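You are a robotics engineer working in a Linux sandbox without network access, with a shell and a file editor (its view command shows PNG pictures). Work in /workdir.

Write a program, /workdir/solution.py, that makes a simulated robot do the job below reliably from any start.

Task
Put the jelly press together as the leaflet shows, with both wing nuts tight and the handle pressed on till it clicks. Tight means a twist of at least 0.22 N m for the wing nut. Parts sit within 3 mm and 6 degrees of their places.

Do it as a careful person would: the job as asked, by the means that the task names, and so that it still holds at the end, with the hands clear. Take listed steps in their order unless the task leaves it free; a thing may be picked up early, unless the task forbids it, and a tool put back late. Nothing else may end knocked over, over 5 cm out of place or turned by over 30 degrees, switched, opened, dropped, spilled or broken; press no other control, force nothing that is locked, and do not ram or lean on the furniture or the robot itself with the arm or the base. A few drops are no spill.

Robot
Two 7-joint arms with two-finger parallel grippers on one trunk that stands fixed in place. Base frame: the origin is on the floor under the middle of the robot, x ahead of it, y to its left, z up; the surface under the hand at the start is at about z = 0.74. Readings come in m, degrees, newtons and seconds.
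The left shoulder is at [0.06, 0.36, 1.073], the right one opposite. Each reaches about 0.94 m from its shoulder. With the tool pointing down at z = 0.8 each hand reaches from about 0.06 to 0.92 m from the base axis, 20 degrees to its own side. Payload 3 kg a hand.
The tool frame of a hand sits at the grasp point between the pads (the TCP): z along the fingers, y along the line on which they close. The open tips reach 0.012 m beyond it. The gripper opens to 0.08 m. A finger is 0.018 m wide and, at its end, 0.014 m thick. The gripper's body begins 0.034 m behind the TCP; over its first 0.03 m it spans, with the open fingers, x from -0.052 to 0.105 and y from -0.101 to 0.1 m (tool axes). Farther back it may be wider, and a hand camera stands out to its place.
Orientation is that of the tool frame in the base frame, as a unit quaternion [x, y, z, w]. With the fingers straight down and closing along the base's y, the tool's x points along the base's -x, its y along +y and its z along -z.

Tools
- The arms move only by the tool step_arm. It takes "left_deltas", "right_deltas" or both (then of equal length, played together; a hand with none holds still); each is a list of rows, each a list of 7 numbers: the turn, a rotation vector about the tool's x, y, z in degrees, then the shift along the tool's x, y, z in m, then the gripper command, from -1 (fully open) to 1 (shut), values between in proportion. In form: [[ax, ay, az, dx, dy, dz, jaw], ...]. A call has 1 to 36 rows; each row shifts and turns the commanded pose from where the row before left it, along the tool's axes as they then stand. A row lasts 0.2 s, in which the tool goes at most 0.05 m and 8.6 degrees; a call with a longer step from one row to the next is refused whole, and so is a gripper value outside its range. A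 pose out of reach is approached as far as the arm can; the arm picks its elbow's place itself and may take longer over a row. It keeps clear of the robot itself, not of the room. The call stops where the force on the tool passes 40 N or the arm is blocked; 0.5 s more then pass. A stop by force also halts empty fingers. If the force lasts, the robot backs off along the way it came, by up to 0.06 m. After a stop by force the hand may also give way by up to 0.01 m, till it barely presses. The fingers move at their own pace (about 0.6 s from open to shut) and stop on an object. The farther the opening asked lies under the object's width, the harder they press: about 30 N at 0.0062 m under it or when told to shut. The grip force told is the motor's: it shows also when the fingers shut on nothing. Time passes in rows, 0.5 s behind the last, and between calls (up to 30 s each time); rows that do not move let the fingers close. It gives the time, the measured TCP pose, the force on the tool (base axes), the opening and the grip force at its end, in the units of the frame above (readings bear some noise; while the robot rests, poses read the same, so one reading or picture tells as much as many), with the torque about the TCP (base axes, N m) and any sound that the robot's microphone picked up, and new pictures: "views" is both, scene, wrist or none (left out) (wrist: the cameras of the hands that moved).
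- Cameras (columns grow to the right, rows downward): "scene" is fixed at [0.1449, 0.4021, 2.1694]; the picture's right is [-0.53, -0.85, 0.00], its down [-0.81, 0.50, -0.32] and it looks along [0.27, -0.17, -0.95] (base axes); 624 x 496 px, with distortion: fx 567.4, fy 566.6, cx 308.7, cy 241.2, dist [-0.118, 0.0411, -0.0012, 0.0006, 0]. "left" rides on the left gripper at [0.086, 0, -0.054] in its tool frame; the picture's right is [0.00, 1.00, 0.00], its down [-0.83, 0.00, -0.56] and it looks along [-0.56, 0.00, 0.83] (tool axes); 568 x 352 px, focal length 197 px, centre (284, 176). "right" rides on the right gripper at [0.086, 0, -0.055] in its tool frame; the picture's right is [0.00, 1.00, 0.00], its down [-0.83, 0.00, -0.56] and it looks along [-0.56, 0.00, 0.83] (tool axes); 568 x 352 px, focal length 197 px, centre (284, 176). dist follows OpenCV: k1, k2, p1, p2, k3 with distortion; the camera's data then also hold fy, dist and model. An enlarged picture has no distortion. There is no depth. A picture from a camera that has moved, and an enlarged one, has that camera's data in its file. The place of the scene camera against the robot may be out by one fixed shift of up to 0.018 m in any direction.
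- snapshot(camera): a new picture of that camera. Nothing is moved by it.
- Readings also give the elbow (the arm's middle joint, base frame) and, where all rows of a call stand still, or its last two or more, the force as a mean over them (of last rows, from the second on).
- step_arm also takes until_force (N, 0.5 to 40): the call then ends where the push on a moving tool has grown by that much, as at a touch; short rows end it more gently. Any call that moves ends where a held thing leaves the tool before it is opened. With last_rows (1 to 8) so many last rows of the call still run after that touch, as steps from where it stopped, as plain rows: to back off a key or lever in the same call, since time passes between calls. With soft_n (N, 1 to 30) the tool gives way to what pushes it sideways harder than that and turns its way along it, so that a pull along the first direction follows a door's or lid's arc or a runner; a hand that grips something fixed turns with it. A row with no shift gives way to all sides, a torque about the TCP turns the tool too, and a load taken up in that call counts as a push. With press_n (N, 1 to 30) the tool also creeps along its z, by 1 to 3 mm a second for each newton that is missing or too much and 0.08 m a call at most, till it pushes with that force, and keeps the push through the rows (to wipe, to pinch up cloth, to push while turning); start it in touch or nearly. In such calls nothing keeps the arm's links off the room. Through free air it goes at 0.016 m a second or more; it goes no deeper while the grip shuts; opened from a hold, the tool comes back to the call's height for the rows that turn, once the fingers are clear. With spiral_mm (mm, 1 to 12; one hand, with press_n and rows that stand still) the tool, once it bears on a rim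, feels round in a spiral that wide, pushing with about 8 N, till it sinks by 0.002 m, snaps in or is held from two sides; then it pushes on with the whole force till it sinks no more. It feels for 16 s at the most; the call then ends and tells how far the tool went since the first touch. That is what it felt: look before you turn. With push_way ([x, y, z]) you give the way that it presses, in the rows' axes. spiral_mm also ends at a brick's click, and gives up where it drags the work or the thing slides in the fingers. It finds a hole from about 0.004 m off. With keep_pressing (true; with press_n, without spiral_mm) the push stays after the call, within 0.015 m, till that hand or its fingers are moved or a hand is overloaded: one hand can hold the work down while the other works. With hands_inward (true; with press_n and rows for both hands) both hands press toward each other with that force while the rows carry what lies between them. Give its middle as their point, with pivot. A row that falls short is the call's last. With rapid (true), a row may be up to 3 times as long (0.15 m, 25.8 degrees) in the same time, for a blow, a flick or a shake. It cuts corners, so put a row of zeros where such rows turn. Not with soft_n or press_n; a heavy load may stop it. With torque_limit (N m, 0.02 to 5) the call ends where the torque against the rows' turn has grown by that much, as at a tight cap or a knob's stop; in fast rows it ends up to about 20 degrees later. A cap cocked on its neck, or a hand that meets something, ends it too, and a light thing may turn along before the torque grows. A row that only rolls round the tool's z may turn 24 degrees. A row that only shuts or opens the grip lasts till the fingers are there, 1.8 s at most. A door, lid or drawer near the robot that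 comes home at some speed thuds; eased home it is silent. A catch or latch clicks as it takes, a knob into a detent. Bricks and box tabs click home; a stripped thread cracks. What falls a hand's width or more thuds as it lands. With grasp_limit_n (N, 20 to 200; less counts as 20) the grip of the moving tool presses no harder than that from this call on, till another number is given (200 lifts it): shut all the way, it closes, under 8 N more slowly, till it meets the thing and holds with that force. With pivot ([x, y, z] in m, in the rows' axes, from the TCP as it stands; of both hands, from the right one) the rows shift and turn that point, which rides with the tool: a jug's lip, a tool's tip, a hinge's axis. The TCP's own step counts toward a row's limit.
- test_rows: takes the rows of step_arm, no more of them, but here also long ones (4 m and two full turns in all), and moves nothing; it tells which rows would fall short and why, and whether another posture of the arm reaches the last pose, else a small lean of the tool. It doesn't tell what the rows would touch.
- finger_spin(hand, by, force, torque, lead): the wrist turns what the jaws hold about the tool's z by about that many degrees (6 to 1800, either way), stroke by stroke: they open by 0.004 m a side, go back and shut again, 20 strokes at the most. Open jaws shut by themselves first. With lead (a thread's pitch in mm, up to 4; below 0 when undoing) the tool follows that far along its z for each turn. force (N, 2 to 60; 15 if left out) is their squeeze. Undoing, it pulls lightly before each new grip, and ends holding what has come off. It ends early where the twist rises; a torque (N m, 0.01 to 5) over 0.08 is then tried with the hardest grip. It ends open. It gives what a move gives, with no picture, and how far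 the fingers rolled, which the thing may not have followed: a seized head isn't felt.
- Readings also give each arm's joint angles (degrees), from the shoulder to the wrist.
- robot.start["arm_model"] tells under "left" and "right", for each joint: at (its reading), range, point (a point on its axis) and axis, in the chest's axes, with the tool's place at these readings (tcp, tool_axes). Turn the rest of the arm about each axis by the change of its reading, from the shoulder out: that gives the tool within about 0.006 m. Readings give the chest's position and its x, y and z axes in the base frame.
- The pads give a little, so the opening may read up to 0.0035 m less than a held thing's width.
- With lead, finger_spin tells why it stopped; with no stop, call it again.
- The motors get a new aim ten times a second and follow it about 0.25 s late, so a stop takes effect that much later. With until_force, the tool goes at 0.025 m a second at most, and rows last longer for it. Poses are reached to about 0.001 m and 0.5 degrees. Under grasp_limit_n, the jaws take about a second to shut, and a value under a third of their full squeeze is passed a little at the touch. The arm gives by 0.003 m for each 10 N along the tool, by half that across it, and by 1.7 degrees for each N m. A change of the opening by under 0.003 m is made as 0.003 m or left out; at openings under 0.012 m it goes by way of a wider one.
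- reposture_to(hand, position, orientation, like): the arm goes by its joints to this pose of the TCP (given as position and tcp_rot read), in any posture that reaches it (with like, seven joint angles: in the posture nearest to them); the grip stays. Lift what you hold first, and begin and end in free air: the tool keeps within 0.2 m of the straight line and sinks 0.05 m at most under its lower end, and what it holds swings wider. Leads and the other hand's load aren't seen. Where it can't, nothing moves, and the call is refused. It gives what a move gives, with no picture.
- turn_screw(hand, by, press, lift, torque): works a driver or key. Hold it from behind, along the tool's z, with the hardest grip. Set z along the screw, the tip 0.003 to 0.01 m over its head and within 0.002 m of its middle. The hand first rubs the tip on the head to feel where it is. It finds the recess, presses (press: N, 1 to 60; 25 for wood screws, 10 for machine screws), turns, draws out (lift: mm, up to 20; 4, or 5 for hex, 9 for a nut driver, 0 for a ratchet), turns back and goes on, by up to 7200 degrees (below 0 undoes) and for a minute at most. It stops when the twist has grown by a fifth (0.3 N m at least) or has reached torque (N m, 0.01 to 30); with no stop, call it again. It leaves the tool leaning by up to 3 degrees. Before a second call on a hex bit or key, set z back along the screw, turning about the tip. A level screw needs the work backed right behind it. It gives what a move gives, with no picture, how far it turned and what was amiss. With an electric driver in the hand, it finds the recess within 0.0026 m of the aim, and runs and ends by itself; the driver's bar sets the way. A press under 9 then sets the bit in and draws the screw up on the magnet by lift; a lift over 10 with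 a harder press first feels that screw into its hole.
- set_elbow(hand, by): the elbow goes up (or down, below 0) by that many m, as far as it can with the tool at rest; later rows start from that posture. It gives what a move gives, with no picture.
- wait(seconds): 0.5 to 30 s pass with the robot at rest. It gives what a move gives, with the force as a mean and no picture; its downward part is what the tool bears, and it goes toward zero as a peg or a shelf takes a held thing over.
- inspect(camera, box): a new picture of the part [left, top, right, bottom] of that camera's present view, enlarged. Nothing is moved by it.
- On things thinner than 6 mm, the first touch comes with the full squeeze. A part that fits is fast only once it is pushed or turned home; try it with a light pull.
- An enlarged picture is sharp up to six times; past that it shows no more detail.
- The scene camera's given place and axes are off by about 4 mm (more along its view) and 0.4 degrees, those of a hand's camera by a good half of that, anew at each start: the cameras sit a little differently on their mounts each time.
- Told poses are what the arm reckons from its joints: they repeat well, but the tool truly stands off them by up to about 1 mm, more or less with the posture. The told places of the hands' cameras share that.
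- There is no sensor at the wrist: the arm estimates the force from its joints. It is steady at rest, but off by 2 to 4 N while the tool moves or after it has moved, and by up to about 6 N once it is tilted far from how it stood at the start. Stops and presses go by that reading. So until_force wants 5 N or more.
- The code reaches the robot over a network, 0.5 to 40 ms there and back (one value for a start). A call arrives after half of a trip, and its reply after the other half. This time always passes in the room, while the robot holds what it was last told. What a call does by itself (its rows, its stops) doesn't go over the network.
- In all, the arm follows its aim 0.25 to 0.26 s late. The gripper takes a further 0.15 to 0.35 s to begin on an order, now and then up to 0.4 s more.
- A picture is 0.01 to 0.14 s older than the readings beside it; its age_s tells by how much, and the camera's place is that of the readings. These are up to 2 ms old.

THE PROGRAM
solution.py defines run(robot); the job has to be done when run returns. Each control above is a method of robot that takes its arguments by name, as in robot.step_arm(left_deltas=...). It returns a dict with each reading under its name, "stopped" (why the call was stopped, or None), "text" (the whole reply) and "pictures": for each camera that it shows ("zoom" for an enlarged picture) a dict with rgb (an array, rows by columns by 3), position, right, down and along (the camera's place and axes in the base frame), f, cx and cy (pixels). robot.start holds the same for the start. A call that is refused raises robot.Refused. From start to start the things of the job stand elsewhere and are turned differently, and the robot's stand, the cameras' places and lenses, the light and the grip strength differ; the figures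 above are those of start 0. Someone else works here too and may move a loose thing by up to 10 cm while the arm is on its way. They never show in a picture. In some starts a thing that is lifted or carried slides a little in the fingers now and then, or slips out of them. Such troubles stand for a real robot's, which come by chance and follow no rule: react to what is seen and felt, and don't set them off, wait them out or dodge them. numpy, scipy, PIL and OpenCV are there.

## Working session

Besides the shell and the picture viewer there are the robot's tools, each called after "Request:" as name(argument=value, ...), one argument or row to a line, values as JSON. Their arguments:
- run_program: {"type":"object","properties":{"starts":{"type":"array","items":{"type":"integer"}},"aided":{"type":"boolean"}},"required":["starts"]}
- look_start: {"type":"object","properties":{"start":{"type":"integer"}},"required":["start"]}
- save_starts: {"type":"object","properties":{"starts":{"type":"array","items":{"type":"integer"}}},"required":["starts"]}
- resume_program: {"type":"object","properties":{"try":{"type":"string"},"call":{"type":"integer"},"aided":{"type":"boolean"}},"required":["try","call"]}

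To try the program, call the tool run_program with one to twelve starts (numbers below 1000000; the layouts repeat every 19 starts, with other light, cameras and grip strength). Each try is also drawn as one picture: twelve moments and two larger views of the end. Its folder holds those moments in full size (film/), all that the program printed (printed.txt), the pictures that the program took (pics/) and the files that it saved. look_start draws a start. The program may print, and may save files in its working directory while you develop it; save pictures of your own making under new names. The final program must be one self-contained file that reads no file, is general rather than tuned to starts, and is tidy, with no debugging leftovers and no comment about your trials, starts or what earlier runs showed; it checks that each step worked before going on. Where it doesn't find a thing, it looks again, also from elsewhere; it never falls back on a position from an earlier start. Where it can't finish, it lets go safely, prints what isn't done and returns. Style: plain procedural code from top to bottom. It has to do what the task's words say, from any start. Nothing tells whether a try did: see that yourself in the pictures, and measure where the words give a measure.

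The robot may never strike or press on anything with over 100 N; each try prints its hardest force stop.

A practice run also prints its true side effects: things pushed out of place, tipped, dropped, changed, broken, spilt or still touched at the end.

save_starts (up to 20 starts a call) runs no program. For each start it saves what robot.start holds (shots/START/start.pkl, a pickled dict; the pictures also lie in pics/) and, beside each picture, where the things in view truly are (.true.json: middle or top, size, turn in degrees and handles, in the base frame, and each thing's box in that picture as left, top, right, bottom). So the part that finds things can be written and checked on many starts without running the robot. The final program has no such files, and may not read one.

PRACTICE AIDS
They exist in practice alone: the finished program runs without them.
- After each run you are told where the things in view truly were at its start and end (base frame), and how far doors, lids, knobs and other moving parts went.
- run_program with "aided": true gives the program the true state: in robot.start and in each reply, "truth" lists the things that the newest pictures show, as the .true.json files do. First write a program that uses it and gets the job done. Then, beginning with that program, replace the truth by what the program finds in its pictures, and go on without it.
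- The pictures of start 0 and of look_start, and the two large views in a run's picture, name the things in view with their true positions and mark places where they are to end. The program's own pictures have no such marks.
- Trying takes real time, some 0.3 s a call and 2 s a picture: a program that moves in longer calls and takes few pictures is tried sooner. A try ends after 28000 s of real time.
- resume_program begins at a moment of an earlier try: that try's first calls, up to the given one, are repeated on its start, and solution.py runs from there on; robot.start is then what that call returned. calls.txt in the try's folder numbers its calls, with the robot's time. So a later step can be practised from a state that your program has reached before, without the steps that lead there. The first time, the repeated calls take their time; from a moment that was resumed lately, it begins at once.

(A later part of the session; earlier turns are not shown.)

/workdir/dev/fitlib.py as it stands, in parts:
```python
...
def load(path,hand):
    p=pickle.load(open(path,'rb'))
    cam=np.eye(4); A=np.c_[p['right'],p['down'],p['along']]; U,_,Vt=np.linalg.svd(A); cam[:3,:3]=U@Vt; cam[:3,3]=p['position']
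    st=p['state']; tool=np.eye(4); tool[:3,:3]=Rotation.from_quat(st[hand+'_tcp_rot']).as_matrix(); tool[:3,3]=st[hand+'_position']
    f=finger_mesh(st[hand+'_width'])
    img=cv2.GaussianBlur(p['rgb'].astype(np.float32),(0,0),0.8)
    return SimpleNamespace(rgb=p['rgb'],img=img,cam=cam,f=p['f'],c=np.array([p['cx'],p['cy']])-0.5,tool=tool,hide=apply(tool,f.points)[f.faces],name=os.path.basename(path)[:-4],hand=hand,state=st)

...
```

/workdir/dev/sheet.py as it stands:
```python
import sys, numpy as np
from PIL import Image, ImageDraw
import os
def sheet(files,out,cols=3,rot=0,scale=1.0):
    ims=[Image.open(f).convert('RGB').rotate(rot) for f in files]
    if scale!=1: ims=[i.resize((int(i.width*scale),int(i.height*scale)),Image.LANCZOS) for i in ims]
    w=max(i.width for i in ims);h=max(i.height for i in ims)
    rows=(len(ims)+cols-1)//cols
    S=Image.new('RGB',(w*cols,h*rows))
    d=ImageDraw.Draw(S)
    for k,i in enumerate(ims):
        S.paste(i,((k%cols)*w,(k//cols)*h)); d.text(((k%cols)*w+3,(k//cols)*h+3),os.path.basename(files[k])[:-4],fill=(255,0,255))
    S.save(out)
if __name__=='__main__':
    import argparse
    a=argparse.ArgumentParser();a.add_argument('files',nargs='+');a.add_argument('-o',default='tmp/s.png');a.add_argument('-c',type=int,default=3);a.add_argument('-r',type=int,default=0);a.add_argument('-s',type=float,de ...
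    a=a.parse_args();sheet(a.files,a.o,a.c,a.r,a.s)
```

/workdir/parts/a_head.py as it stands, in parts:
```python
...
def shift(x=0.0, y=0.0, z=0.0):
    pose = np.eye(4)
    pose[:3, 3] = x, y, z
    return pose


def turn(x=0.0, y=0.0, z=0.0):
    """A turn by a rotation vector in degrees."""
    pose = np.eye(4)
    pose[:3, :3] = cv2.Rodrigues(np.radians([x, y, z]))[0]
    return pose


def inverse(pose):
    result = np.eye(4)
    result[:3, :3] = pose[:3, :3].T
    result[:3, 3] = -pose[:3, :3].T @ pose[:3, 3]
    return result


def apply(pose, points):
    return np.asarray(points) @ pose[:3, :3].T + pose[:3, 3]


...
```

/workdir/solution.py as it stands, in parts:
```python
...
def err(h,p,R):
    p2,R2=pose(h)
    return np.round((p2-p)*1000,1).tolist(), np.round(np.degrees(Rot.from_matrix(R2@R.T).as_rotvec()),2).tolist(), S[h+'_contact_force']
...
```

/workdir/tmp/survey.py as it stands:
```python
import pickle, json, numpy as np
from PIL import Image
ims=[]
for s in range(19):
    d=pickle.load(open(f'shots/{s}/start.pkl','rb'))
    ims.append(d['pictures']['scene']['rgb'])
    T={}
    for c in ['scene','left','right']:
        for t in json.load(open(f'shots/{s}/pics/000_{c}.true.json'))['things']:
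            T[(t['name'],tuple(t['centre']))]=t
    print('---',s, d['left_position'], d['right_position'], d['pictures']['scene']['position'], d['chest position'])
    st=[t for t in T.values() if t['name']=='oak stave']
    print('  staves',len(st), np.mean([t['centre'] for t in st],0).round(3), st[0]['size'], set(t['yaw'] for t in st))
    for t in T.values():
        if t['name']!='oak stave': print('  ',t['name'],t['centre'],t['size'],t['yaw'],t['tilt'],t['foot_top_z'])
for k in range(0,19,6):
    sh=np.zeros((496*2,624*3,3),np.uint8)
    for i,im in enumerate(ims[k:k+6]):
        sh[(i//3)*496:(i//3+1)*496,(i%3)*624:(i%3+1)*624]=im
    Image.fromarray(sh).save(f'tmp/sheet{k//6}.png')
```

```bash
cd /workdir; python tmp/survey.py | cut -c1-130
```

```text
--- 0 [0.6293, 0.246, 1.0185] [0.6591, -0.2264, 1.0838] [0.1449 0.4021 2.1694] [-0.0001, -0.0001, 1.0731]
  staves 8 [ 0.509 -0.149  0.794] [0.014, 0.029, 0.095] {2.0}
   press base [0.729, 0.16, 0.852] [0.24, 0.239, 0.224] -89.0 0 [0.74, 0.964]
   juice cup [0.495, 0.428, 0.763] [0.054, 0.054, 0.046] 120.0 0 [0.74, 0.786]
   juice pan [0.759, 0.42, 0.752] [0.15, 0.177, 0.024] -174.0 0 [0.74, 0.764]
   basket hoop [0.72, -0.066, 0.748] [0.109, 0.109, 0.016] -105.0 0 [0.74, 0.756]
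   press ram [0.511, 0.549, 0.788] [0.078, 0.078, 0.096] 83.0 0 [0.74, 0.836]
   cross beam [0.7, -0.316, 0.793] [0.216, 0.034, 0.083] -41.0 0 [0.752, 0.835]
   wing nut [0.859, 0.561, 0.749] [0.042, 0.018, 0.022] -10.0 90 [0.74, 0.758]
   wing nut [0.667, -0.177, 0.749] [0.042, 0.018, 0.022] 37.0 90 [0.74, 0.758]
--- 1 [0.4819, 0.0575, 1.0286] [0.4874, -0.3874, 1.0565] [0.19   0.2014 2.2297] [0.0, 0.0, 1.0731]
  staves 8 [ 0.515 -0.262  0.794] [0.014, 0.029, 0.095] {-2.0}
   press base [0.652, 0.0, 0.852] [0.24, 0.239, 0.224] -90.0 0 [0.74, 0.964]
   juice cup [0.481, 0.051, 0.763] [0.054, 0.054, 0.046] 46.0 0 [0.74, 0.786]
   juice pan [0.717, 0.27, 0.752] [0.15, 0.177, 0.024] 155.0 0 [0.74, 0.764]
   basket hoop [0.679, -0.209, 0.748] [0.109, 0.109, 0.016] -85.0 0 [0.74, 0.756]
   press ram [0.546, 0.275, 0.788] [0.078, 0.078, 0.096] -159.0 0 [0.74, 0.836]
   cross beam [0.747, -0.475, 0.781] [0.216, 0.034, 0.083] -169.0 0 [0.74, 0.823]
   wing nut [0.73, 0.462, 0.749] [0.042, 0.018, 0.022] 149.0 90 [0.74, 0.758]
   wing nut [0.752, -0.329, 0.749] [0.042, 0.018, 0.022] -134.0 90 [0.74, 0.758]
--- 2 [0.5471, 0.2864, 1.0967] [0.5597, -0.246, 1.0672] [ 0.1799 -0.0226  1.8536] [-0.0002, 0.0, 1.073]
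  staves 8 [ 0.417 -0.121  0.794] [0.014, 0.029, 0.095] {11.0}
   press base [0.604, 0.183, 0.852] [0.24, 0.239, 0.224] 1.0 0 [0.74, 0.964]
   juice cup [0.422, 0.246, 0.763] [0.054, 0.054, 0.046] -16.0 0 [0.74, 0.786]
   juice pan [0.542, 0.465, 0.752] [0.15, 0.177, 0.024] -13.0 0 [0.74, 0.764]
   basket hoop [0.574, -0.111, 0.748] [0.109, 0.109, 0.016] -98.0 0 [0.74, 0.756]
   press ram [0.384, 0.449, 0.788] [0.078, 0.078, 0.096] -7.0 0 [0.74, 0.836]
   cross beam [0.73, -0.219, 0.781] [0.216, 0.034, 0.083] 96.0 0 [0.74, 0.823]
   wing nut [0.712, 0.407, 0.749] [0.042, 0.018, 0.022] -29.0 90 [0.74, 0.758]
   wing nut [0.344, -0.317, 0.749] [0.042, 0.018, 0.022] 120.0 90 [0.74, 0.758]
--- 3 [0.4957, 0.1364, 1.1088] [0.6034, -0.3013, 1.0369] [0.1713 0.1885 2.2321] [-0.0001, -0.0001, 1.0731]
  staves 8 [ 0.454 -0.312  0.794] [0.014, 0.029, 0.095] {-1.0}
   press base [0.614, 0.0, 0.852] [0.24, 0.239, 0.224] -92.0 0 [0.74, 0.964]
   juice cup [0.51, 0.267, 0.763] [0.054, 0.054, 0.046] -128.0 0 [0.74, 0.786]
   juice pan [0.671, 0.234, 0.752] [0.15, 0.177, 0.024] -90.0 0 [0.74, 0.764]
   basket hoop [0.64, -0.206, 0.748] [0.109, 0.109, 0.016] -93.0 0 [0.74, 0.756]
   press ram [0.657, 0.432, 0.788] [0.078, 0.078, 0.096] 97.0 0 [0.74, 0.836]
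   cross beam [0.633, -0.488, 0.781] [0.216, 0.034, 0.083] 9.0 0 [0.74, 0.823]
   wing nut [0.606, 0.504, 0.749] [0.042, 0.018, 0.022] -1.0 90 [0.74, 0.758]
   wing nut [0.795, -0.061, 0.749] [0.042, 0.018, 0.022] -95.0 90 [0.74, 0.758]
--- 4 [0.5887, 0.2072, 1.0185] [0.5116, -0.256, 1.0883] [0.3556 0.1576 1.9853] [0.0001, 0.0002, 1.0729]
  staves 8 [ 0.478 -0.226  0.794] [0.014, 0.029, 0.095] {6.0}
   press base [0.565, 0.08, 0.852] [0.24, 0.239, 0.224] -88.0 0 [0.74, 0.964]
   juice cup [0.522, 0.301, 0.763] [0.054, 0.054, 0.046] -55.0 0 [0.74, 0.786]
   juice pan [0.7, 0.348, 0.752] [0.15, 0.177, 0.024] 156.0 0 [0.74, 0.764]
   basket hoop [0.634, -0.131, 0.748] [0.109, 0.109, 0.016] -95.0 0 [0.74, 0.756]
   press ram [0.508, 0.579, 0.788] [0.078, 0.078, 0.096] -77.0 0 [0.74, 0.836]
   cross beam [0.858, -0.291, 0.757] [0.216, 0.034, 0.083] 117.0 90 [0.735, 0.779]
   wing nut [0.507, 0.494, 0.749] [0.042, 0.018, 0.022] -146.0 90 [0.74, 0.758]
   wing nut [0.628, -0.43, 0.749] [0.042, 0.018, 0.022] 125.0 90 [0.74, 0.758]
--- 5 [0.5655, 0.2755, 1.0694] [0.4669, -0.2238, 1.0695] [0.3643 0.1753 1.9299] [0.0001, 0.0002, 1.0729]
  staves 8 [ 0.5   -0.144  0.794] [0.014, 0.029, 0.095] {0.0}
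   press base [0.562, 0.144, 0.852] [0.24, 0.239, 0.224] -84.0 0 [0.74, 0.964]
   juice cup [0.761, 0.242, 0.763] [0.054, 0.054, 0.046] 160.0 0 [0.74, 0.786]
   juice pan [0.685, 0.434, 0.752] [0.15, 0.177, 0.024] -88.0 0 [0.74, 0.764]
   basket hoop [0.64, -0.108, 0.748] [0.109, 0.109, 0.016] 173.0 0 [0.74, 0.756]
   press ram [0.432, 0.354, 0.788] [0.078, 0.078, 0.096] -91.0 0 [0.74, 0.836]
   cross beam [0.518, -0.35, 0.781] [0.216, 0.034, 0.083] -177.0 0 [0.74, 0.823]
   wing nut [0.836, 0.558, 0.749] [0.042, 0.018, 0.022] 24.0 90 [0.74, 0.758]
   wing nut [0.772, -0.024, 0.749] [0.042, 0.018, 0.022] 143.0 90 [0.74, 0.758]
--- 6 [0.4713, 0.2162, 1.1018] [0.6081, -0.3276, 1.028] [0.2238 0.2161 1.8347] [0.0001, -0.0002, 1.0731]
  staves 8 [ 0.416 -0.212  0.794] [0.014, 0.029, 0.095] {1.0}
   press base [0.571, 0.089, 0.852] [0.24, 0.239, 0.224] -95.0 0 [0.74, 0.964]
   juice cup [0.409, 0.3, 0.763] [0.054, 0.054, 0.046] 64.0 0 [0.74, 0.786]
   juice pan [0.58, 0.343, 0.752] [0.15, 0.177, 0.024] -107.0 0 [0.74, 0.764]
   basket hoop [0.562, -0.12, 0.748] [0.109, 0.109, 0.016] -81.0 0 [0.74, 0.756]
   press ram [0.555, 0.526, 0.788] [0.078, 0.078, 0.096] -163.0 0 [0.74, 0.836]
   cross beam [0.845, -0.169, 0.786] [0.216, 0.034, 0.083] -3.0 12 [0.722, 0.849]
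   wing nut [0.726, 0.413, 0.749] [0.042, 0.018, 0.022] 10.0 90 [0.74, 0.758]
   wing nut [0.599, -0.274, 0.749] [0.042, 0.018, 0.022] -51.0 90 [0.74, 0.758]
--- 7 [0.4643, 0.2443, 1.0421] [0.5776, -0.2958, 1.0488] [0.2836 0.1477 1.9146] [0.0, 0.0001, 1.0729]
  staves 8 [ 0.473 -0.15   0.794] [0.014, 0.029, 0.095] {0.0}
   press base [0.53, 0.136, 0.852] [0.24, 0.239, 0.224] 86.0 0 [0.74, 0.964]
   juice cup [0.455, 0.327, 0.763] [0.054, 0.054, 0.046] 155.0 0 [0.74, 0.786]
   juice pan [0.662, 0.428, 0.752] [0.15, 0.177, 0.024] -67.0 0 [0.74, 0.764]
   basket hoop [0.62, -0.074, 0.748] [0.109, 0.109, 0.016] -79.0 0 [0.74, 0.756]
   press ram [0.697, 0.601, 0.788] [0.078, 0.078, 0.096] 89.0 0 [0.74, 0.836]
   cross beam [0.655, -0.186, 0.781] [0.216, 0.034, 0.083] -1.0 0 [0.74, 0.823]
   wing nut [0.422, 0.466, 0.749] [0.042, 0.018, 0.022] -113.0 90 [0.74, 0.758]
   wing nut [0.687, -0.342, 0.749] [0.042, 0.018, 0.022] 178.0 90 [0.74, 0.758]
--- 8 [0.5908, 0.1512, 1.1182] [0.6103, -0.2945, 1.0575] [0.3566 0.1388 2.0069] [0.0001, -0.0001, 1.073]
  staves 8 [ 0.485 -0.287  0.794] [0.014, 0.029, 0.095] {-1.0}
   press base [0.566, 0.077, 0.852] [0.24, 0.239, 0.224] 104.0 0 [0.74, 0.964]
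   juice cup [0.731, 0.298, 0.763] [0.054, 0.054, 0.046] 170.0 0 [0.74, 0.786]
   juice pan [0.567, 0.337, 0.752] [0.15, 0.177, 0.024] 176.0 0 [0.74, 0.764]
   basket hoop [0.676, -0.142, 0.748] [0.109, 0.109, 0.016] -94.0 0 [0.74, 0.756]
   press ram [0.49, 0.515, 0.788] [0.078, 0.078, 0.096] -15.0 0 [0.74, 0.836]
   cross beam [0.804, -0.434, 0.757] [0.216, 0.034, 0.083] -161.0 90 [0.735, 0.779]
   wing nut [0.614, 0.54, 0.749] [0.042, 0.018, 0.022] 7.0 90 [0.74, 0.758]
   wing nut [0.794, -0.074, 0.749] [0.042, 0.018, 0.022] -69.0 90 [0.74, 0.758]
--- 9 [0.6302, 0.1342, 1.0429] [0.5483, -0.2926, 1.0087] [0.2939 0.2216 1.8936] [0.0001, -0.0, 1.0734]
  staves 8 [ 0.485 -0.232  0.794] [0.014, 0.029, 0.095] {-10.0}
   press base [0.593, 0.11, 0.852] [0.24, 0.239, 0.224] -90.0 0 [0.74, 0.964]
   juice cup [0.544, 0.458, 0.763] [0.054, 0.054, 0.046] -93.0 0 [0.74, 0.786]
   juice pan [0.641, 0.322, 0.752] [0.15, 0.177, 0.024] -89.0 0 [0.74, 0.764]
   basket hoop [0.65, -0.121, 0.748] [0.109, 0.109, 0.016] 165.0 0 [0.74, 0.756]
   press ram [0.48, 0.347, 0.788] [0.078, 0.078, 0.096] 121.0 0 [0.74, 0.836]
   cross beam [0.738, -0.43, 0.786] [0.216, 0.034, 0.083] -130.0 13 [0.721, 0.85]
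   wing nut [0.627, 0.459, 0.749] [0.042, 0.018, 0.022] 164.0 90 [0.74, 0.758]
   wing nut [0.67, -0.238, 0.749] [0.042, 0.018, 0.022] -114.0 90 [0.74, 0.758]
--- 10 [0.6315, 0.2405, 1.0378] [0.4947, -0.2443, 1.046] [0.0243 0.0237 1.9259] [-0.0, 0.0001, 1.073]
  staves 8 [ 0.399 -0.236  0.794] [0.014, 0.029, 0.095] {-1.0}
   press base [0.541, 0.05, 0.852] [0.24, 0.239, 0.224] -80.0 0 [0.74, 0.964]
   juice cup [0.377, 0.344, 0.763] [0.054, 0.054, 0.046] 8.0 0 [0.74, 0.786]
   juice pan [0.55, 0.326, 0.752] [0.15, 0.177, 0.024] -173.0 0 [0.74, 0.764]
   basket hoop [0.537, -0.189, 0.748] [0.109, 0.109, 0.016] -114.0 0 [0.74, 0.756]
   press ram [0.627, 0.515, 0.788] [0.078, 0.078, 0.096] 42.0 0 [0.74, 0.836]
   cross beam [0.53, -0.501, 0.757] [0.216, 0.034, 0.083] -161.0 90 [0.735, 0.779]
   wing nut [0.378, 0.26, 0.749] [0.042, 0.018, 0.022] -99.0 90 [0.74, 0.758]
   wing nut [0.526, -0.301, 0.749] [0.042, 0.018, 0.022] -56.0 90 [0.74, 0.758]
--- 11 [0.4819, 0.195, 1.0992] [0.6017, -0.2074, 1.0291] [0.3899 0.1151 1.8541] [0.0, 0.0, 1.073]
  staves 8 [ 0.551 -0.092  0.794] [0.014, 0.029, 0.095] {4.0}
   press base [0.572, 0.166, 0.852] [0.24, 0.239, 0.224] -179.0 0 [0.74, 0.964]
   juice cup [0.595, 0.48, 0.763] [0.054, 0.054, 0.046] 80.0 0 [0.74, 0.786]
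   juice pan [0.771, 0.415, 0.752] [0.15, 0.177, 0.024] 86.0 0 [0.74, 0.764]
   basket hoop [0.711, -0.092, 0.748] [0.109, 0.109, 0.016] -169.0 0 [0.74, 0.756]
   press ram [0.502, 0.381, 0.788] [0.078, 0.078, 0.096] 98.0 0 [0.74, 0.836]
   cross beam [0.623, -0.201, 0.757] [0.216, 0.034, 0.083] 17.0 90 [0.735, 0.779]
   wing nut [0.459, 0.483, 0.749] [0.042, 0.018, 0.022] -27.0 90 [0.74, 0.758]
   wing nut [0.65, -0.389, 0.749] [0.042, 0.018, 0.022] -8.0 90 [0.74, 0.758]
--- 12 [0.4472, 0.3196, 1.0928] [0.5552, -0.187, 1.0132] [0.1502 0.4251 1.9236] [0.0002, -0.0, 1.073]
  staves 8 [ 0.365 -0.154  0.794] [0.014, 0.029, 0.095] {6.0}
   press base [0.593, 0.152, 0.852] [0.24, 0.239, 0.224] -175.0 0 [0.74, 0.964]
   juice cup [0.398, 0.105, 0.763] [0.054, 0.054, 0.046] -114.0 0 [0.74, 0.786]
   juice pan [0.548, 0.408, 0.752] [0.15, 0.177, 0.024] 84.0 0 [0.74, 0.764]
   basket hoop [0.528, -0.143, 0.748] [0.109, 0.109, 0.016] -108.0 0 [0.74, 0.756]
   press ram [0.627, 0.598, 0.788] [0.078, 0.078, 0.096] 56.0 0 [0.74, 0.836]
   cross beam [0.658, -0.361, 0.782] [0.216, 0.034, 0.083] 145.0 8 [0.727, 0.837]
   wing nut [0.385, 0.251, 0.749] [0.042, 0.018, 0.022] 169.0 90 [0.74, 0.758]
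   wing nut [0.318, 0.157, 0.749] [0.042, 0.018, 0.022] -55.0 90 [0.74, 0.758]
--- 13 [0.5333, 0.2957, 1.092] [0.485, -0.218, 1.0668] [0.0599 0.0251 2.2279] [0.0001, -0.0001, 1.073]
  staves 8 [ 0.359 -0.098  0.794] [0.014, 0.029, 0.095] {-5.0}
   press base [0.59, 0.085, 0.852] [0.24, 0.239, 0.224] -92.0 0 [0.74, 0.964]
   juice cup [0.4, 0.401, 0.763] [0.054, 0.054, 0.046] -88.0 0 [0.74, 0.786]
   juice pan [0.566, 0.335, 0.752] [0.15, 0.177, 0.024] 166.0 0 [0.74, 0.764]
   basket hoop [0.523, -0.115, 0.748] [0.109, 0.109, 0.016] -90.0 0 [0.74, 0.756]
   cross beam [0.433, -0.405, 0.781] [0.216, 0.034, 0.083] -178.0 0 [0.74, 0.823]
   wing nut [0.584, 0.589, 0.749] [0.042, 0.018, 0.022] -15.0 90 [0.74, 0.758]
   wing nut [0.466, -0.214, 0.749] [0.042, 0.018, 0.022] -108.0 90 [0.74, 0.758]
   press handle [0.67, -0.192, 0.754] [0.116, 0.028, 0.028] -145.0 0 [0.74, 0.768]
--- 14 [0.5518, 0.1776, 1.0706] [0.5406, -0.2926, 1.1173] [ 0.223  -0.1154  1.9651] [-0.0, 0.0, 1.0729]
  staves 8 [ 0.354 -0.188  0.794] [0.014, 0.029, 0.095] {-7.0}
   press base [0.477, 0.081, 0.852] [0.24, 0.239, 0.224] 176.0 0 [0.74, 0.964]
   juice cup [0.309, 0.283, 0.763] [0.054, 0.054, 0.046] 79.0 0 [0.74, 0.786]
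   juice pan [0.483, 0.52, 0.752] [0.15, 0.177, 0.024] -40.0 0 [0.74, 0.764]
   basket hoop [0.525, -0.133, 0.748] [0.109, 0.109, 0.016] 18.0 0 [0.74, 0.756]
   press ram [0.689, 0.52, 0.788] [0.078, 0.078, 0.096] 99.0 0 [0.74, 0.836]
   cross beam [0.565, -0.393, 0.757] [0.216, 0.034, 0.083] 42.0 90 [0.735, 0.779]
   wing nut [0.593, 0.324, 0.749] [0.042, 0.018, 0.022] -89.0 90 [0.74, 0.758]
   wing nut [0.683, -0.177, 0.749] [0.042, 0.018, 0.022] -133.0 90 [0.74, 0.758]
--- 15 [0.6458, 0.1555, 1.0212] [0.4707, -0.3997, 1.1123] [0.3494 0.1052 1.8951] [-0.0, -0.0002, 1.073]
  staves 8 [ 0.475 -0.304  0.794] [0.014, 0.029, 0.095] {13.0}
   press base [0.557, -0.006, 0.852] [0.24, 0.239, 0.224] 5.0 0 [0.74, 0.964]
   juice cup [0.523, 0.394, 0.763] [0.054, 0.054, 0.046] -166.0 0 [0.74, 0.786]
   juice pan [0.677, 0.255, 0.752] [0.15, 0.177, 0.024] 175.0 0 [0.74, 0.764]
   basket hoop [0.623, -0.215, 0.748] [0.109, 0.109, 0.016] -90.0 0 [0.74, 0.756]
   press ram [0.649, 0.464, 0.788] [0.078, 0.078, 0.096] 60.0 0 [0.74, 0.836]
   cross beam [0.567, -0.493, 0.781] [0.216, 0.034, 0.083] -180.0 0 [0.74, 0.823]
   wing nut [0.547, 0.233, 0.749] [0.042, 0.018, 0.022] -123.0 90 [0.74, 0.758]
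   wing nut [0.695, -0.356, 0.749] [0.042, 0.018, 0.022] -173.0 90 [0.74, 0.758]
--- 16 [0.5578, 0.1459, 1.0502] [0.4372, -0.3146, 1.0258] [-0.1219 -0.6646  2.0228] [0.0, 0.0001, 1.0729]
  staves 8 [ 0.42  -0.281  0.794] [0.014, 0.029, 0.095] {-5.0}
   press base [0.508, 0.035, 0.852] [0.24, 0.239, 0.224] -69.0 0 [0.74, 0.964]
   juice cup [0.513, 0.35, 0.763] [0.054, 0.054, 0.046] 99.0 0 [0.74, 0.786]
   juice pan [0.659, 0.289, 0.752] [0.15, 0.177, 0.024] -90.0 0 [0.74, 0.764]
   basket hoop [0.596, -0.253, 0.748] [0.109, 0.109, 0.016] -87.0 0 [0.74, 0.756]
   press ram [0.407, 0.265, 0.788] [0.078, 0.078, 0.096] 175.0 0 [0.74, 0.836]
   cross beam [0.631, -0.464, 0.793] [0.216, 0.034, 0.083] -27.0 0 [0.752, 0.835]
   wing nut [0.82, 0.452, 0.749] [0.042, 0.018, 0.022] -99.0 90 [0.74, 0.758]
   wing nut [0.708, -0.097, 0.749] [0.042, 0.018, 0.022] -19.0 90 [0.74, 0.758]
--- 17 [0.5391, 0.1914, 1.103] [0.5553, -0.3686, 1.1036] [0.094  0.0205 2.0076] [0.0, -0.0, 1.073]
  staves 8 [ 0.342 -0.271  0.794] [0.014, 0.029, 0.095] {1.0}
   press base [0.513, 0.002, 0.852] [0.24, 0.239, 0.224] -89.0 0 [0.74, 0.964]
   juice cup [0.357, 0.456, 0.763] [0.054, 0.054, 0.046] -105.0 0 [0.74, 0.786]
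   juice pan [0.566, 0.226, 0.752] [0.15, 0.177, 0.024] -99.0 0 [0.74, 0.764]
   basket hoop [0.526, -0.246, 0.748] [0.109, 0.109, 0.016] -59.0 0 [0.74, 0.756]
   press ram [0.57, 0.449, 0.788] [0.078, 0.078, 0.096] -52.0 0 [0.74, 0.836]
   cross beam [0.732, -0.538, 0.757] [0.216, 0.034, 0.083] -163.0 90 [0.735, 0.779]
   wing nut [0.396, 0.168, 0.749] [0.042, 0.018, 0.022] 101.0 90 [0.74, 0.758]
   wing nut [0.703, -0.069, 0.749] [0.042, 0.018, 0.022] 108.0 90 [0.74, 0.758]
--- 18 [0.5959, 0.1626, 1.0757] [0.4677, -0.3763, 1.098] [ 0.2801 -0.0569  1.905 ] [-0.0001, -0.0001, 1.073]
  staves 8 [ 0.54  -0.279  0.794] [0.014, 0.029, 0.095] {-1.0}
   press base [0.63, 0.001, 0.852] [0.24, 0.239, 0.224] 177.0 0 [0.74, 0.964]
   juice cup [0.8, 0.164, 0.763] [0.054, 0.054, 0.046] -4.0 0 [0.74, 0.786]
   juice pan [0.543, 0.274, 0.752] [0.15, 0.177, 0.024] 109.0 0 [0.74, 0.764]
   basket hoop [0.731, -0.241, 0.748] [0.109, 0.109, 0.016] -112.0 0 [0.74, 0.756]
   press ram [0.648, 0.48, 0.788] [0.078, 0.078, 0.096] 95.0 0 [0.74, 0.836]
   cross beam [0.664, -0.529, 0.781] [0.216, 0.034, 0.083] 160.0 0 [0.74, 0.823]
   wing nut [0.762, 0.263, 0.749] [0.042, 0.018, 0.022] -133.0 90 [0.74, 0.758]
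   wing nut [0.701, -0.39, 0.749] [0.042, 0.018, 0.022] 5.0 90 [0.74, 0.758]
```

View /workdir/tmp/sheet0.png

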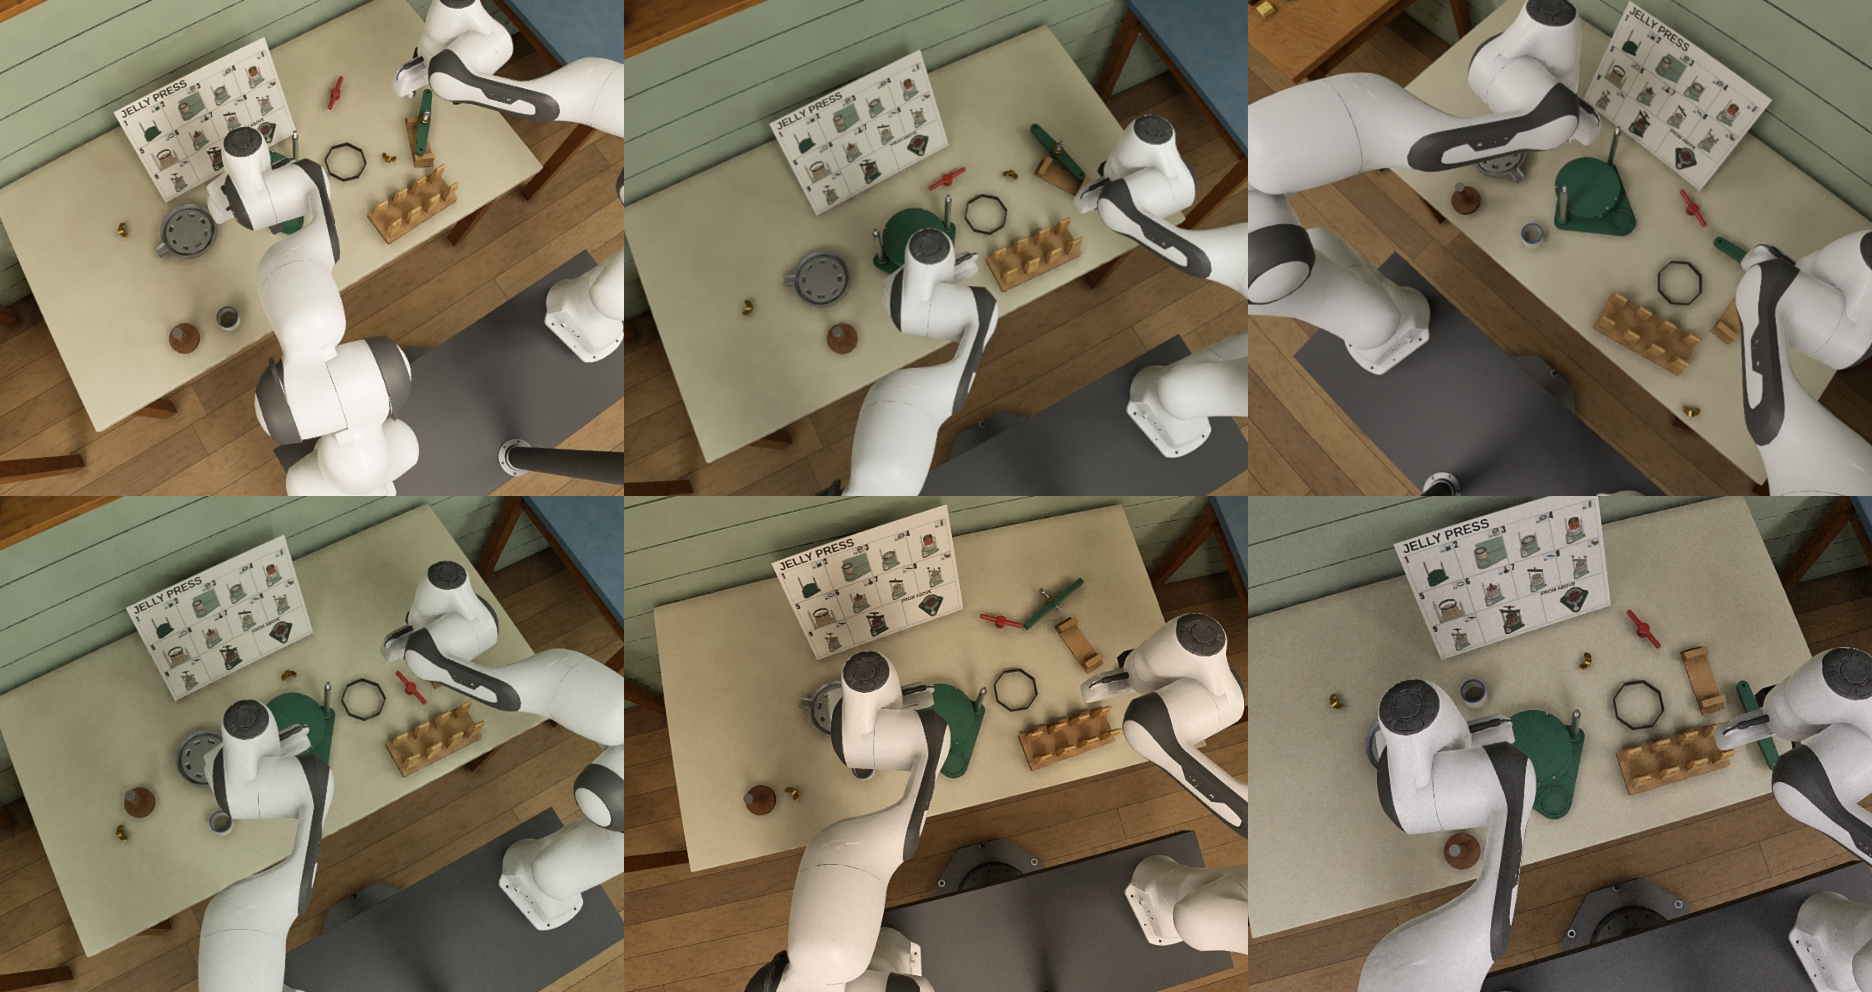

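```bash
cd /workdir; ls runs/010_start4 runs/008_start13 runs/009_start0 runs/007_start4 | grep -v pkl | tr '\n' ' '; python dev/sheet.py runs/010_start4/fing_*.png -o tmp/s.png -c 3; python - <<'E'
import pickle,numpy as np
d=pickle.load(open('shots/0/start.pkl','rb'))
m=d['arm_model']
print(m.keys()); 
for k,v in m['left'].items(): print(k,v)
print(m.get('right'))
E
```

```text
runs/007_start4: base_0.png base_0a.png base_0b.png base_0p.png base_0s.png base_1.png base_1a.png base_1b.png base_1p.png base_1s.png base_2.png base_2a.png base_2b.png base_2p.png base_2s.png base_3.png base_3a.png base_3b.png base_3p.png base_3s.png base_4.png base_4a.png base_4b.png base_4p.png base_4s.png base_5.png base_5a.png base_5b.png base_5p.png base_5s.png base_6.png base_6a.png base_6b.png base_6p.png base_6s.png calls.txt cup_0.png cup_1.png cup_2.png film film.png nut_0.png nut_1.png nut_2.png nut_3.png nut_4.png pan_0.png pan_1.png pan_2.png pan_3.png pics printed.txt ram_0.png ram_1.png ram_2.png solution.py  runs/008_start13: beam_0.png beam_0z.png beam_1.png beam_1z.png beam_2.png beam_2z.png beam_3.png beam_3z.png beam_4.png beam_4z.png calls.txt film film.png handle_0.png handle_1.png handle_2.png handle_3.png hoop_0.png hoop_1.png hoop_2.png hoop_3.png pics printed.txt rack_0.png rack_1.png rack_2.png rack_3.png rack_4.png solution.py stave_0.png stave_1.png stave_2.png stave_3.png stave_4.png  runs/009_start0: calls.txt film film.png held_0.png held_0z.png held_1.png held_1z.png held_2.png held_2z.png held_3.png held_3z.png inhand.png leaf.png panel00.png panel01.png panel02.png panel03.png panel04.png panel05.png panel06.png panel07.png panel08.png pics printed.txt solution.py  runs/010_start4: calls.txt film film.png fing_left0.png fing_left1.png fing_left2.png fing_right0.png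 fing_right1.png fing_right2.png pics printed.txt solution.py dict_keys(['left', 'right'])
at [5.95, 8.61, 5.56, 115.64, -1.1, 55.81, 11.96]
range [[-164.0, 164.0], [-99.0, 99.0], [-164.0, 164.0], [6.0, 174.0], [-164.0, 164.0], [-33.0, 179.0], [-209.0, 119.0]]
point [[0.06, 0.36, 0.0], [0.06, 0.36, 0.0], [0.107, 0.3551, 0.3124], [0.187, 0.3387, 0.3002], [0.5432, 0.2644, 0.1525], [0.5432, 0.2644, 0.1525], [0.6293, 0.2461, 0.0455]]
axis [[0.0, 0.0, -1.0], [0.1037, 0.9946, 0.0], [-0.1488, 0.0155, -0.9887], [0.1985, 0.98, -0.0145], [-0.8089, 0.1722, 0.5622], [0.2091, 0.9779, 0.0013], [0.0, -0.0013, 1.0]]
slides [False, False, False, False, False, False, False]
tcp [0.6293, 0.2462, -0.0545]
tool_axes [[-1.0, 0.0019, 0.0], [0.0019, 1.0, 0.0013], [0.0, 0.0013, -1.0]]
{'at': [8.12, 10.97, 4.84, 102.48, -1.05, 66.65, 13.28], 'range': [[-164.0, 164.0], [-99.0, 99.0], [-164.0, 164.0], [6.0, 174.0], [-164.0, 164.0], [-33.0, 179.0], [-209.0, 119.0]], 'point': [[0.06, -0.36, 0.0], [0.06, -0.36, 0.0], [0.1195, -0.3515, 0.3102], [0.1984, -0.3332, 0.2946], [0.5736, -0.2462, 0.2178], [0.5736, -0.2462, 0.2178], [0.6592, -0.2261, 0.1107]], 'axis': [[0.0, 0.0, 1.0], [-0.1413, 0.99, 0.0], [0.1883, 0.0269, 0.9817], [-0.2227, 0.9747, 0.016], [0.8932, 0.2107, -0.3972], [-0.2299, 0.9732, -0.0007], [-0.0008, -0.001, -1.0]], 'slides': [False, False, False, False, False, False, False], 'tcp': [0.6591, -0.2262, 0.0107], 'tool_axes': [[-1.0, -0.0001, 0.0008], [-0.0001, 1.0, -0.001], [-0.0008, -0.001, -1.0]]}
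```

View /workdir/tmp/s.png

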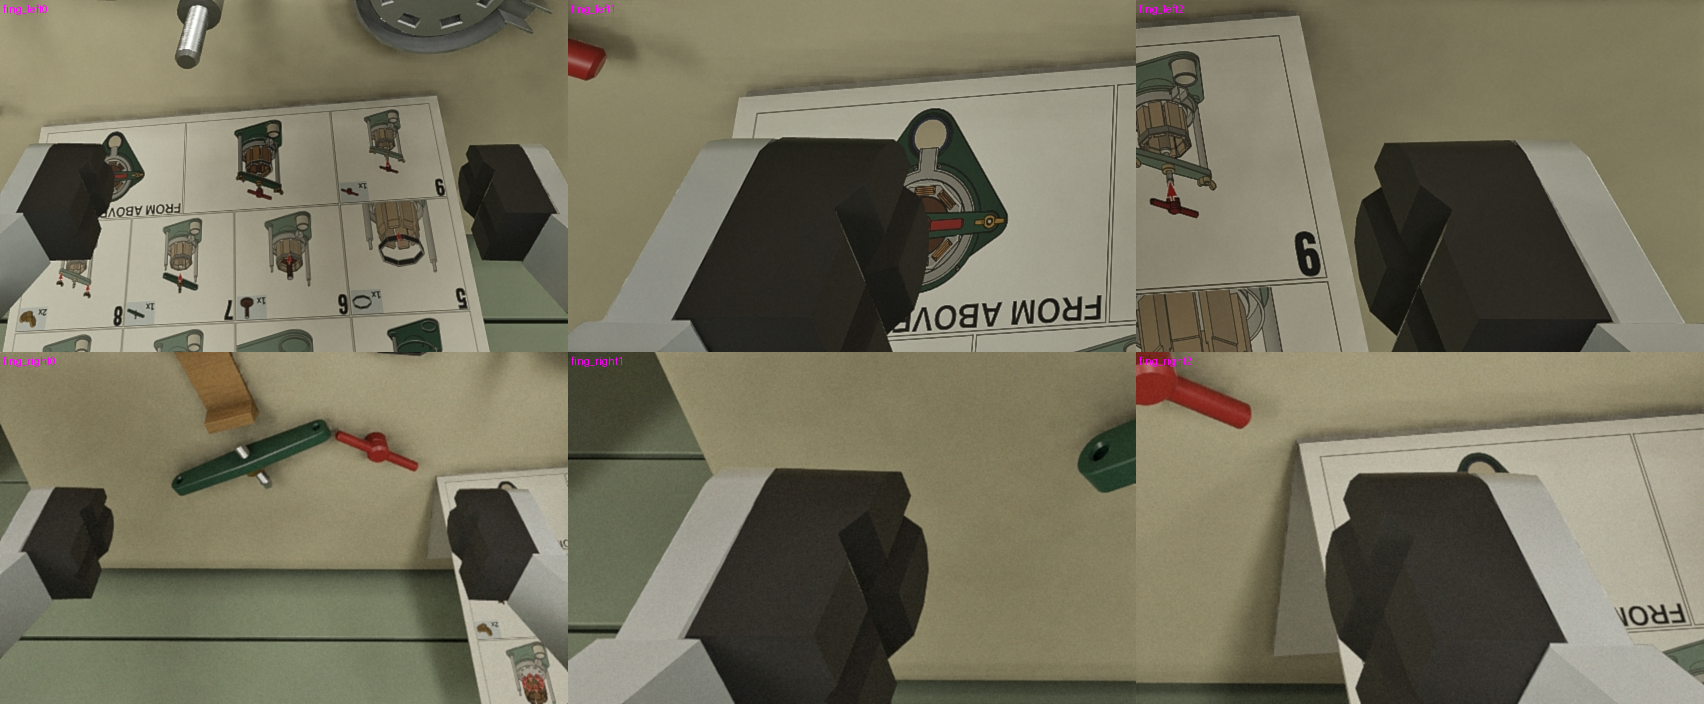

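```bash
cd /workdir; grep -h " at " runs/007_start4/printed.txt | awk 'NR%3==0' | cut -c1-150 | head -40; grep -h " at " runs/008_start13/printed.txt | awk 'NR%4==0' | cut -c1-150 | head -20
```

```text
left at [0.4715 0.0806 1.0603] err [0.2 0.6 0.3] 0.24 [19.4, -8.0, 14.3, 129.1, 2.6, 58.8, 32.2]
left at [0.569  0.1791 1.0601] err [-1.   0.4  0.1] 0.3 [15.6, -0.6, 4.0, 121.0, -0.3, 59.5, -70.3]
left at [0.6356 0.1181 1.0599] err [ 0.4  0.5 -0.1] 0.39 [16.1, 12.0, 8.5, 105.6, -7.7, 59.4, -121.7]
left at [0.5798 0.0627 1.0597] err [-0.1 -0.1 -0.3] 0.18 [32.5, 27.2, 2.4, 80.3, -13.4, 99.0, -24.2]
left at [0.5284 0.0084 1.0596] err [ 0.2  0.1 -0.4] 0.0 [40.3, 7.0, -4.7, 111.4, 5.3, 61.8, 92.7]
left at [0.4576 0.2753 1.0609] err [0.7 0.5 0.9] 0.3 [49.1, -44.5, -46.0, 159.3, -11.6, 34.9, -44.2]
left at [0.3594 0.1555 1.0401] err [ 0.2 -0.6  0.1] 0.27 [51.2, -46.7, -21.6, 171.4, -46.9, 29.8, 48.5]
left at [0.6626 0.3474 1.0409] err [-0.8 -0.9  0.9] 0.53 [57.4, 21.2, -62.1, 108.3, 21.0, 62.9, -12.6]
left at [0.7007 0.3849 1.0403] err [ 0.2 -0.9  0.3] 0.11 [36.6, 23.3, -44.6, 99.4, 17.8, 64.5, -103.5]
left at [0.7118 0.341  1.0413] err [0.2 1.1 1.3] 0.11 [35.4, 46.2, -49.8, 67.4, 18.7, 99.5, -40.1]
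left at [0.63   0.3083 1.0395] err [ 0.1 -0.7 -0.5] 0.28 [96.8, 27.2, -92.1, 129.0, 24.1, 36.9, 21.0]
left at [0.4945 0.3026 1.0407] err [-1.1  0.9  0.7] 0.28 [64.8, -28.4, -53.9, 140.1, -26.1, 60.8, 27.9]
left at [0.5221 0.3271 1.0403] err [-0.9  0.3  0.3] 0.18 [81.3, -40.4, -69.5, 134.5, -41.2, 68.1, -54.5]
left at [0.4662 0.2676 1.0393] err [-0.3 -0.4 -0.7] 0.22 [47.0, -30.7, -30.1, 153.5, -42.9, 47.3, 76.7]
left at [0.4707 0.5787 1.0392] err [-0.7 -0.6 -0.8] 0.36 [48.5, -38.7, -69.5, 134.6, -39.7, 66.7, 2.4]
left at [0.5072 0.6163 1.0404] err [0.3 0.6 0.4] 0.16 [64.9, -54.4, -78.5, 123.2, -54.3, 79.4, -81.8]
left at [0.4377 0.5382 1.0399] err [-0.8  1.  -0.1] 0.21 [25.5, -44.8, -51.8, 155.6, -54.8, 45.8, 43.4]
left at [0.5059 0.4914 1.0388] err [-0.1 -0.9 -1.2] 0.37 [66.7, -50.6, -71.8, 133.2, -49.8, 75.2, -99.3]
left at [0.5277 0.4709 1.0409] err [0.7 0.7 0.9] 0.27 [89.5, -9.9, -91.1, 121.4, -32.2, 81.1, -38.1]
left at [0.4806 0.5241 1.0406] err [-1.  -0.2  0.6] 0.28 [48.9, -53.6, -71.1, 141.8, -37.8, 56.9, -45.5]
left at [0.503  0.4693 1.0404] err [0.4 0.4 0.4] 0.16 [23.3, -18.1, -33.0, 140.6, -24.8, 53.9, 86.2]
right at [ 0.4855 -0.1161  1.0393] err [-0.1 -1.5 -0.7] 0.11 [13.1, -7.8, 16.4, 132.1, 2.7, 55.7, 27.5]
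right at [ 0.6035 -0.1288  1.0402] err [-0.2  0.4  0.2] 0.33 [15.6, 9.0, 7.9, 111.8, -1.8, 59.2, -146.0]
right at [ 0.5387 -0.0994  0.958 ] err [-0.1 -0.2  0.6] 0.07 [30.7, 23.6, 0.3, 100.8, -6.8, 84.1, -11.5]
right at [ 0.6447 -0.1913  1.0396] err [ 0.5  0.3 -0.4] 0.11 [21.9, 12.0, -6.2, 107.8, 1.5, 60.2, 14.5]
right at [ 0.6928 -0.1765  1.0395] err [ 0.2 -0.3 -0.5] 0.38 [22.7, 45.9, -7.0, 52.6, -4.1, 109.2, -18.9]
right at [ 0.707  -0.2565  0.8641] err [-0.4  0.3  0.2] 0.25 [-0.3, 37.4, 6.7, 95.3, 14.7, 56.2, -123.6]
right at [ 0.3783 -0.4052  1.04  ] err [ 0.2 -0.9  0. ] 0.23 [-15.8, -40.3, 7.7, 159.9, 5.6, 60.4, -13.1]
right at [ 0.4337 -0.3821  1.0398] err [ 0.7 -1.2 -0.2] 0.36 [-0.8, -26.3, 9.2, 151.5, -29.0, 61.6, -67.1]
right at [ 0.432  -0.5392  0.9086] err [-1.  -1.5  0.2] 0.19 [4.7, 1.1, -37.5, 143.2, 27.5, 53.9, -142.8]
right at [ 0.5271 -0.4217  1.0397] err [-0.7 -0.3 -0.3] 0.37 [16.7, -5.5, -23.9, 127.3, -1.6, 68.6, -175.9]
right at [ 0.3814 -0.2469  1.0401] err [0.4 0.1 0.1] 0.45 [19.0, -35.6, 0.6, 157.2, -0.2, 58.6, -70.7]
right at [ 0.3978 -0.1761  0.9891] err [-0.3 -0.2 -0.3] 0.45 [11.2, -4.7, 20.3, 134.2, -5.1, 78.8, -12.0]
right at [ 0.3211 -0.2988  1.04  ] err [-0.6 -0.4  0. ] 0.0 [-56.2, -91.4, 44.8, 169.1, 65.6, 105.1, -104.0]
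```

```bash
cd /workdir; cat > parts/c_arm.py <<'E'


# ---------------------------------------------------------------- the arms

def make_arm(start, side):
    """The kinematic chain of one arm, in the base frame."""
    model = start["arm_model"][side]
    chest = shift(*start["chest position"])
    chest[:3, :3] = np.array(start["chest axes"]).T
    axes = np.array(model["axis"]) / np.linalg.norm(model["axis"], axis=1, keepdims=True)
    screws = np.zeros((7, 4, 4))
    screws[:, :3, :3] = np.cross(np.eye(3), axes[:, None])
    screws[:, :3, 3] = np.cross(model["point"], axes)
    limits = np.array(model["range"]) + [8, -8]
    limits[3, 0] = 46  # short of the stretched elbow
    limits[5, 0] = 8  # short of the stretched wrist
    return SimpleNamespace(side=side, sign=1 if side == "left" else -1, chest=chest, axes=axes, screws=screws,
                           points=np.array(model["point"]), zero=np.array(model["at"]), limits=limits,
                           tool=frame(model["tcp"], np.array(model["tool_axes"]).T),
                           shoulder=apply(chest, model["point"][0]), mount=np.eye(4), jaw=-1.0, load=None)


def chain(arm, angles):
    """Tool poses, joint places and joint axes for rows of joint angles."""
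    link = np.tile(arm.chest, (len(angles), 1, 1))
    points, axes = [], []
    for k, screw in enumerate(arm.screws):
        points.append(link[:, :3, :3] @ arm.points[k] + link[:, :3, 3])
        axes.append(link[:, :3, :3] @ arm.axes[k])
        change = np.radians(angles[:, k] - arm.zero[k])[:, None, None]
        link = link @ (np.eye(4) + np.sin(change) * screw + (1 - np.cos(change)) * (screw @ screw))
    return link @ arm.tool, np.stack(points, 1), np.stack(axes, 1)


def solve(arm, goals, seeds=None):
    """Joint angles with the elbow up that come nearest to some tool poses, and which of them get there."""
    if seeds is None:
        out = goals[:, :3, 3] - 0.2 * goals[:, :3, 2] - arm.shoulder
        swing = np.degrees(np.arctan2(out[:, 1], out[:, 0]))
        roll = np.degrees(np.arctan2(goals[:, 1, 1] + goals[:, 1, 0] * 0 - goals[:, 0, 0], -goals[:, 0, 1] - goals[:, 1, 0]))
        seeds = np.tile([0.0, 15, 0, 110, 0, 65, 0], (len(goals), 1))
        seeds[:, 0] = -arm.sign * swing
        seeds[:, 6] = (arm.sign * (90 - roll - swing) + 225) % 360 - 225
    angles = np.array(seeds, float)
    for step in range(30):
        tools, points, axes = chain(arm, angles)
        spin = Rotation.from_matrix(goals[:, :3, :3] @ tools[:, :3, :3].transpose(0, 2, 1)).as_rotvec()
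        error = np.c_[goals[:, :3, 3] - tools[:, :3, 3], 0.3 * spin][..., None]
        rates = np.concatenate([np.cross(axes, tools[:, None, :3, 3] - points), 0.3 * axes], 2)
        pull = np.zeros((len(goals), 7, 1))
        pull[:, 2, 0] = -np.radians(angles[:, 2]) * 0.5 * (step < 12)
        back = rates.transpose(0, 2, 1)
        change = pull + rates @ np.linalg.solve(back @ rates + 0.001 * np.eye(6), error - back @ pull)
        change = np.degrees(change[..., 0])
        change /= np.maximum(1, np.abs(change).max(1, keepdims=True) / 20)
        angles = np.clip(angles + change, *arm.limits.T)
    return angles, (np.linalg.norm(error[..., 0], axis=1) < 0.001) & (np.abs(angles[:, 2]) < 50)
E
python - <<'E'
import re
s=open('/workdir/parts/a_head.py').read()
s=s.replace('''def inverse(pose):''','''def frame(position, axes):
    """The pose at a position whose axes are nearest to the columns given."""
    left, _, right = np.linalg.svd(axes)
    pose = shift(*position)
    pose[:3, :3] = left @ right
    return pose


def inverse(pose):''')
open('/workdir/parts/a_head.py','w').write(s)
E
cat > dev/t3.py <<'E'
import pickle,time,re
exec(open('/workdir/parts/a_head.py').read()); exec(open('/workdir/parts/c_arm.py').read())
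d=pickle.load(open('/workdir/shots/4/start.pkl','rb'))
DOWN=turn(y=180)
for side in ('left','right'):
    arm=make_arm(d,side)
    goals=np.array([shift(0.55,0.2*arm.sign,0.9)@turn(z=y)@DOWN for y in range(-180,180,30)])
    t=time.time(); q,ok=solve(arm,goals); print(time.time()-t)
    for y,a,o in zip(range(-180,180,30),q,ok): print(y,np.round(a),o)
arm=make_arm(d,'left'); E=[]
for l in open('/workdir/runs/007_start4/printed.txt'):
    m=re.match(r'left at \[(.*?)\] err.*\[(.*)\]$',l)
    if m:
        p=np.array(m[1].split(),float); q=np.array(m[2].split(','),float)
        E.append(chain(arm,q[None])[0][0,:3,3]-p)
print(np.abs(E).max(0),np.std(E,0))
E
python dev/t3.py
```

```text
0.01194143295288086
-180 [  18.   10.    0.  134.   -0.   36. -162.] True
-150 [  18.   10.    0.  134.   -0.   36. -132.] True
-120 [  18.   10.    0.  134.   -0.   36. -102.] True
-90 [ 18.  10.  -0. 134.  -0.  36. -72.] True
-60 [ 18.  10.  -0. 134.  -0.  36. -42.] True
-30 [ 18.  10.  -0. 134.  -0.  36. -12.] True
0 [ 18.  10.  -0. 134.  -0.  36.  18.] True
30 [ 18.  10.  -0. 134.  -0.  36.  48.] True
60 [ 18.  10.  -0. 134.  -0.  36.  78.] True
90 [ 18.  10.  -0. 134.  -0.  36. 108.] True
120 [ -20.   13.   38.  134.  -13.   37. -201.] False
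150 [  18.   10.   -0.  134.   -0.   36. -192.] True
0.009664535522460938
-180 [  18.   10.    0.  134.    0.   36. -162.] True
-150 [  18.   10.    0.  134.    0.   36. -192.] True
-120 [ -20.   13.   38.  134.  -13.   37. -201.] False
-90 [ 18.  10.   0. 134.   0.  36. 108.] True
-60 [ 18.  10.   0. 134.   0.  36.  78.] True
-30 [ 18.  10.   0. 134.   0.  36.  48.] True
0 [ 18.  10.   0. 134.   0.  36.  18.] True
30 [ 18.  10.   0. 134.   0.  36. -12.] True
60 [ 18.  10.   0. 134.   0.  36. -42.] True
90 [ 18.  10.   0. 134.   0.  36. -72.] True
120 [  18.   10.    0.  134.    0.   36. -102.] True
150 [  18.   10.    0.  134.    0.   36. -132.] True
[0.00104018 0.00107785 0.00076027] [0.00034503 0.00039604 0.00030622]
```

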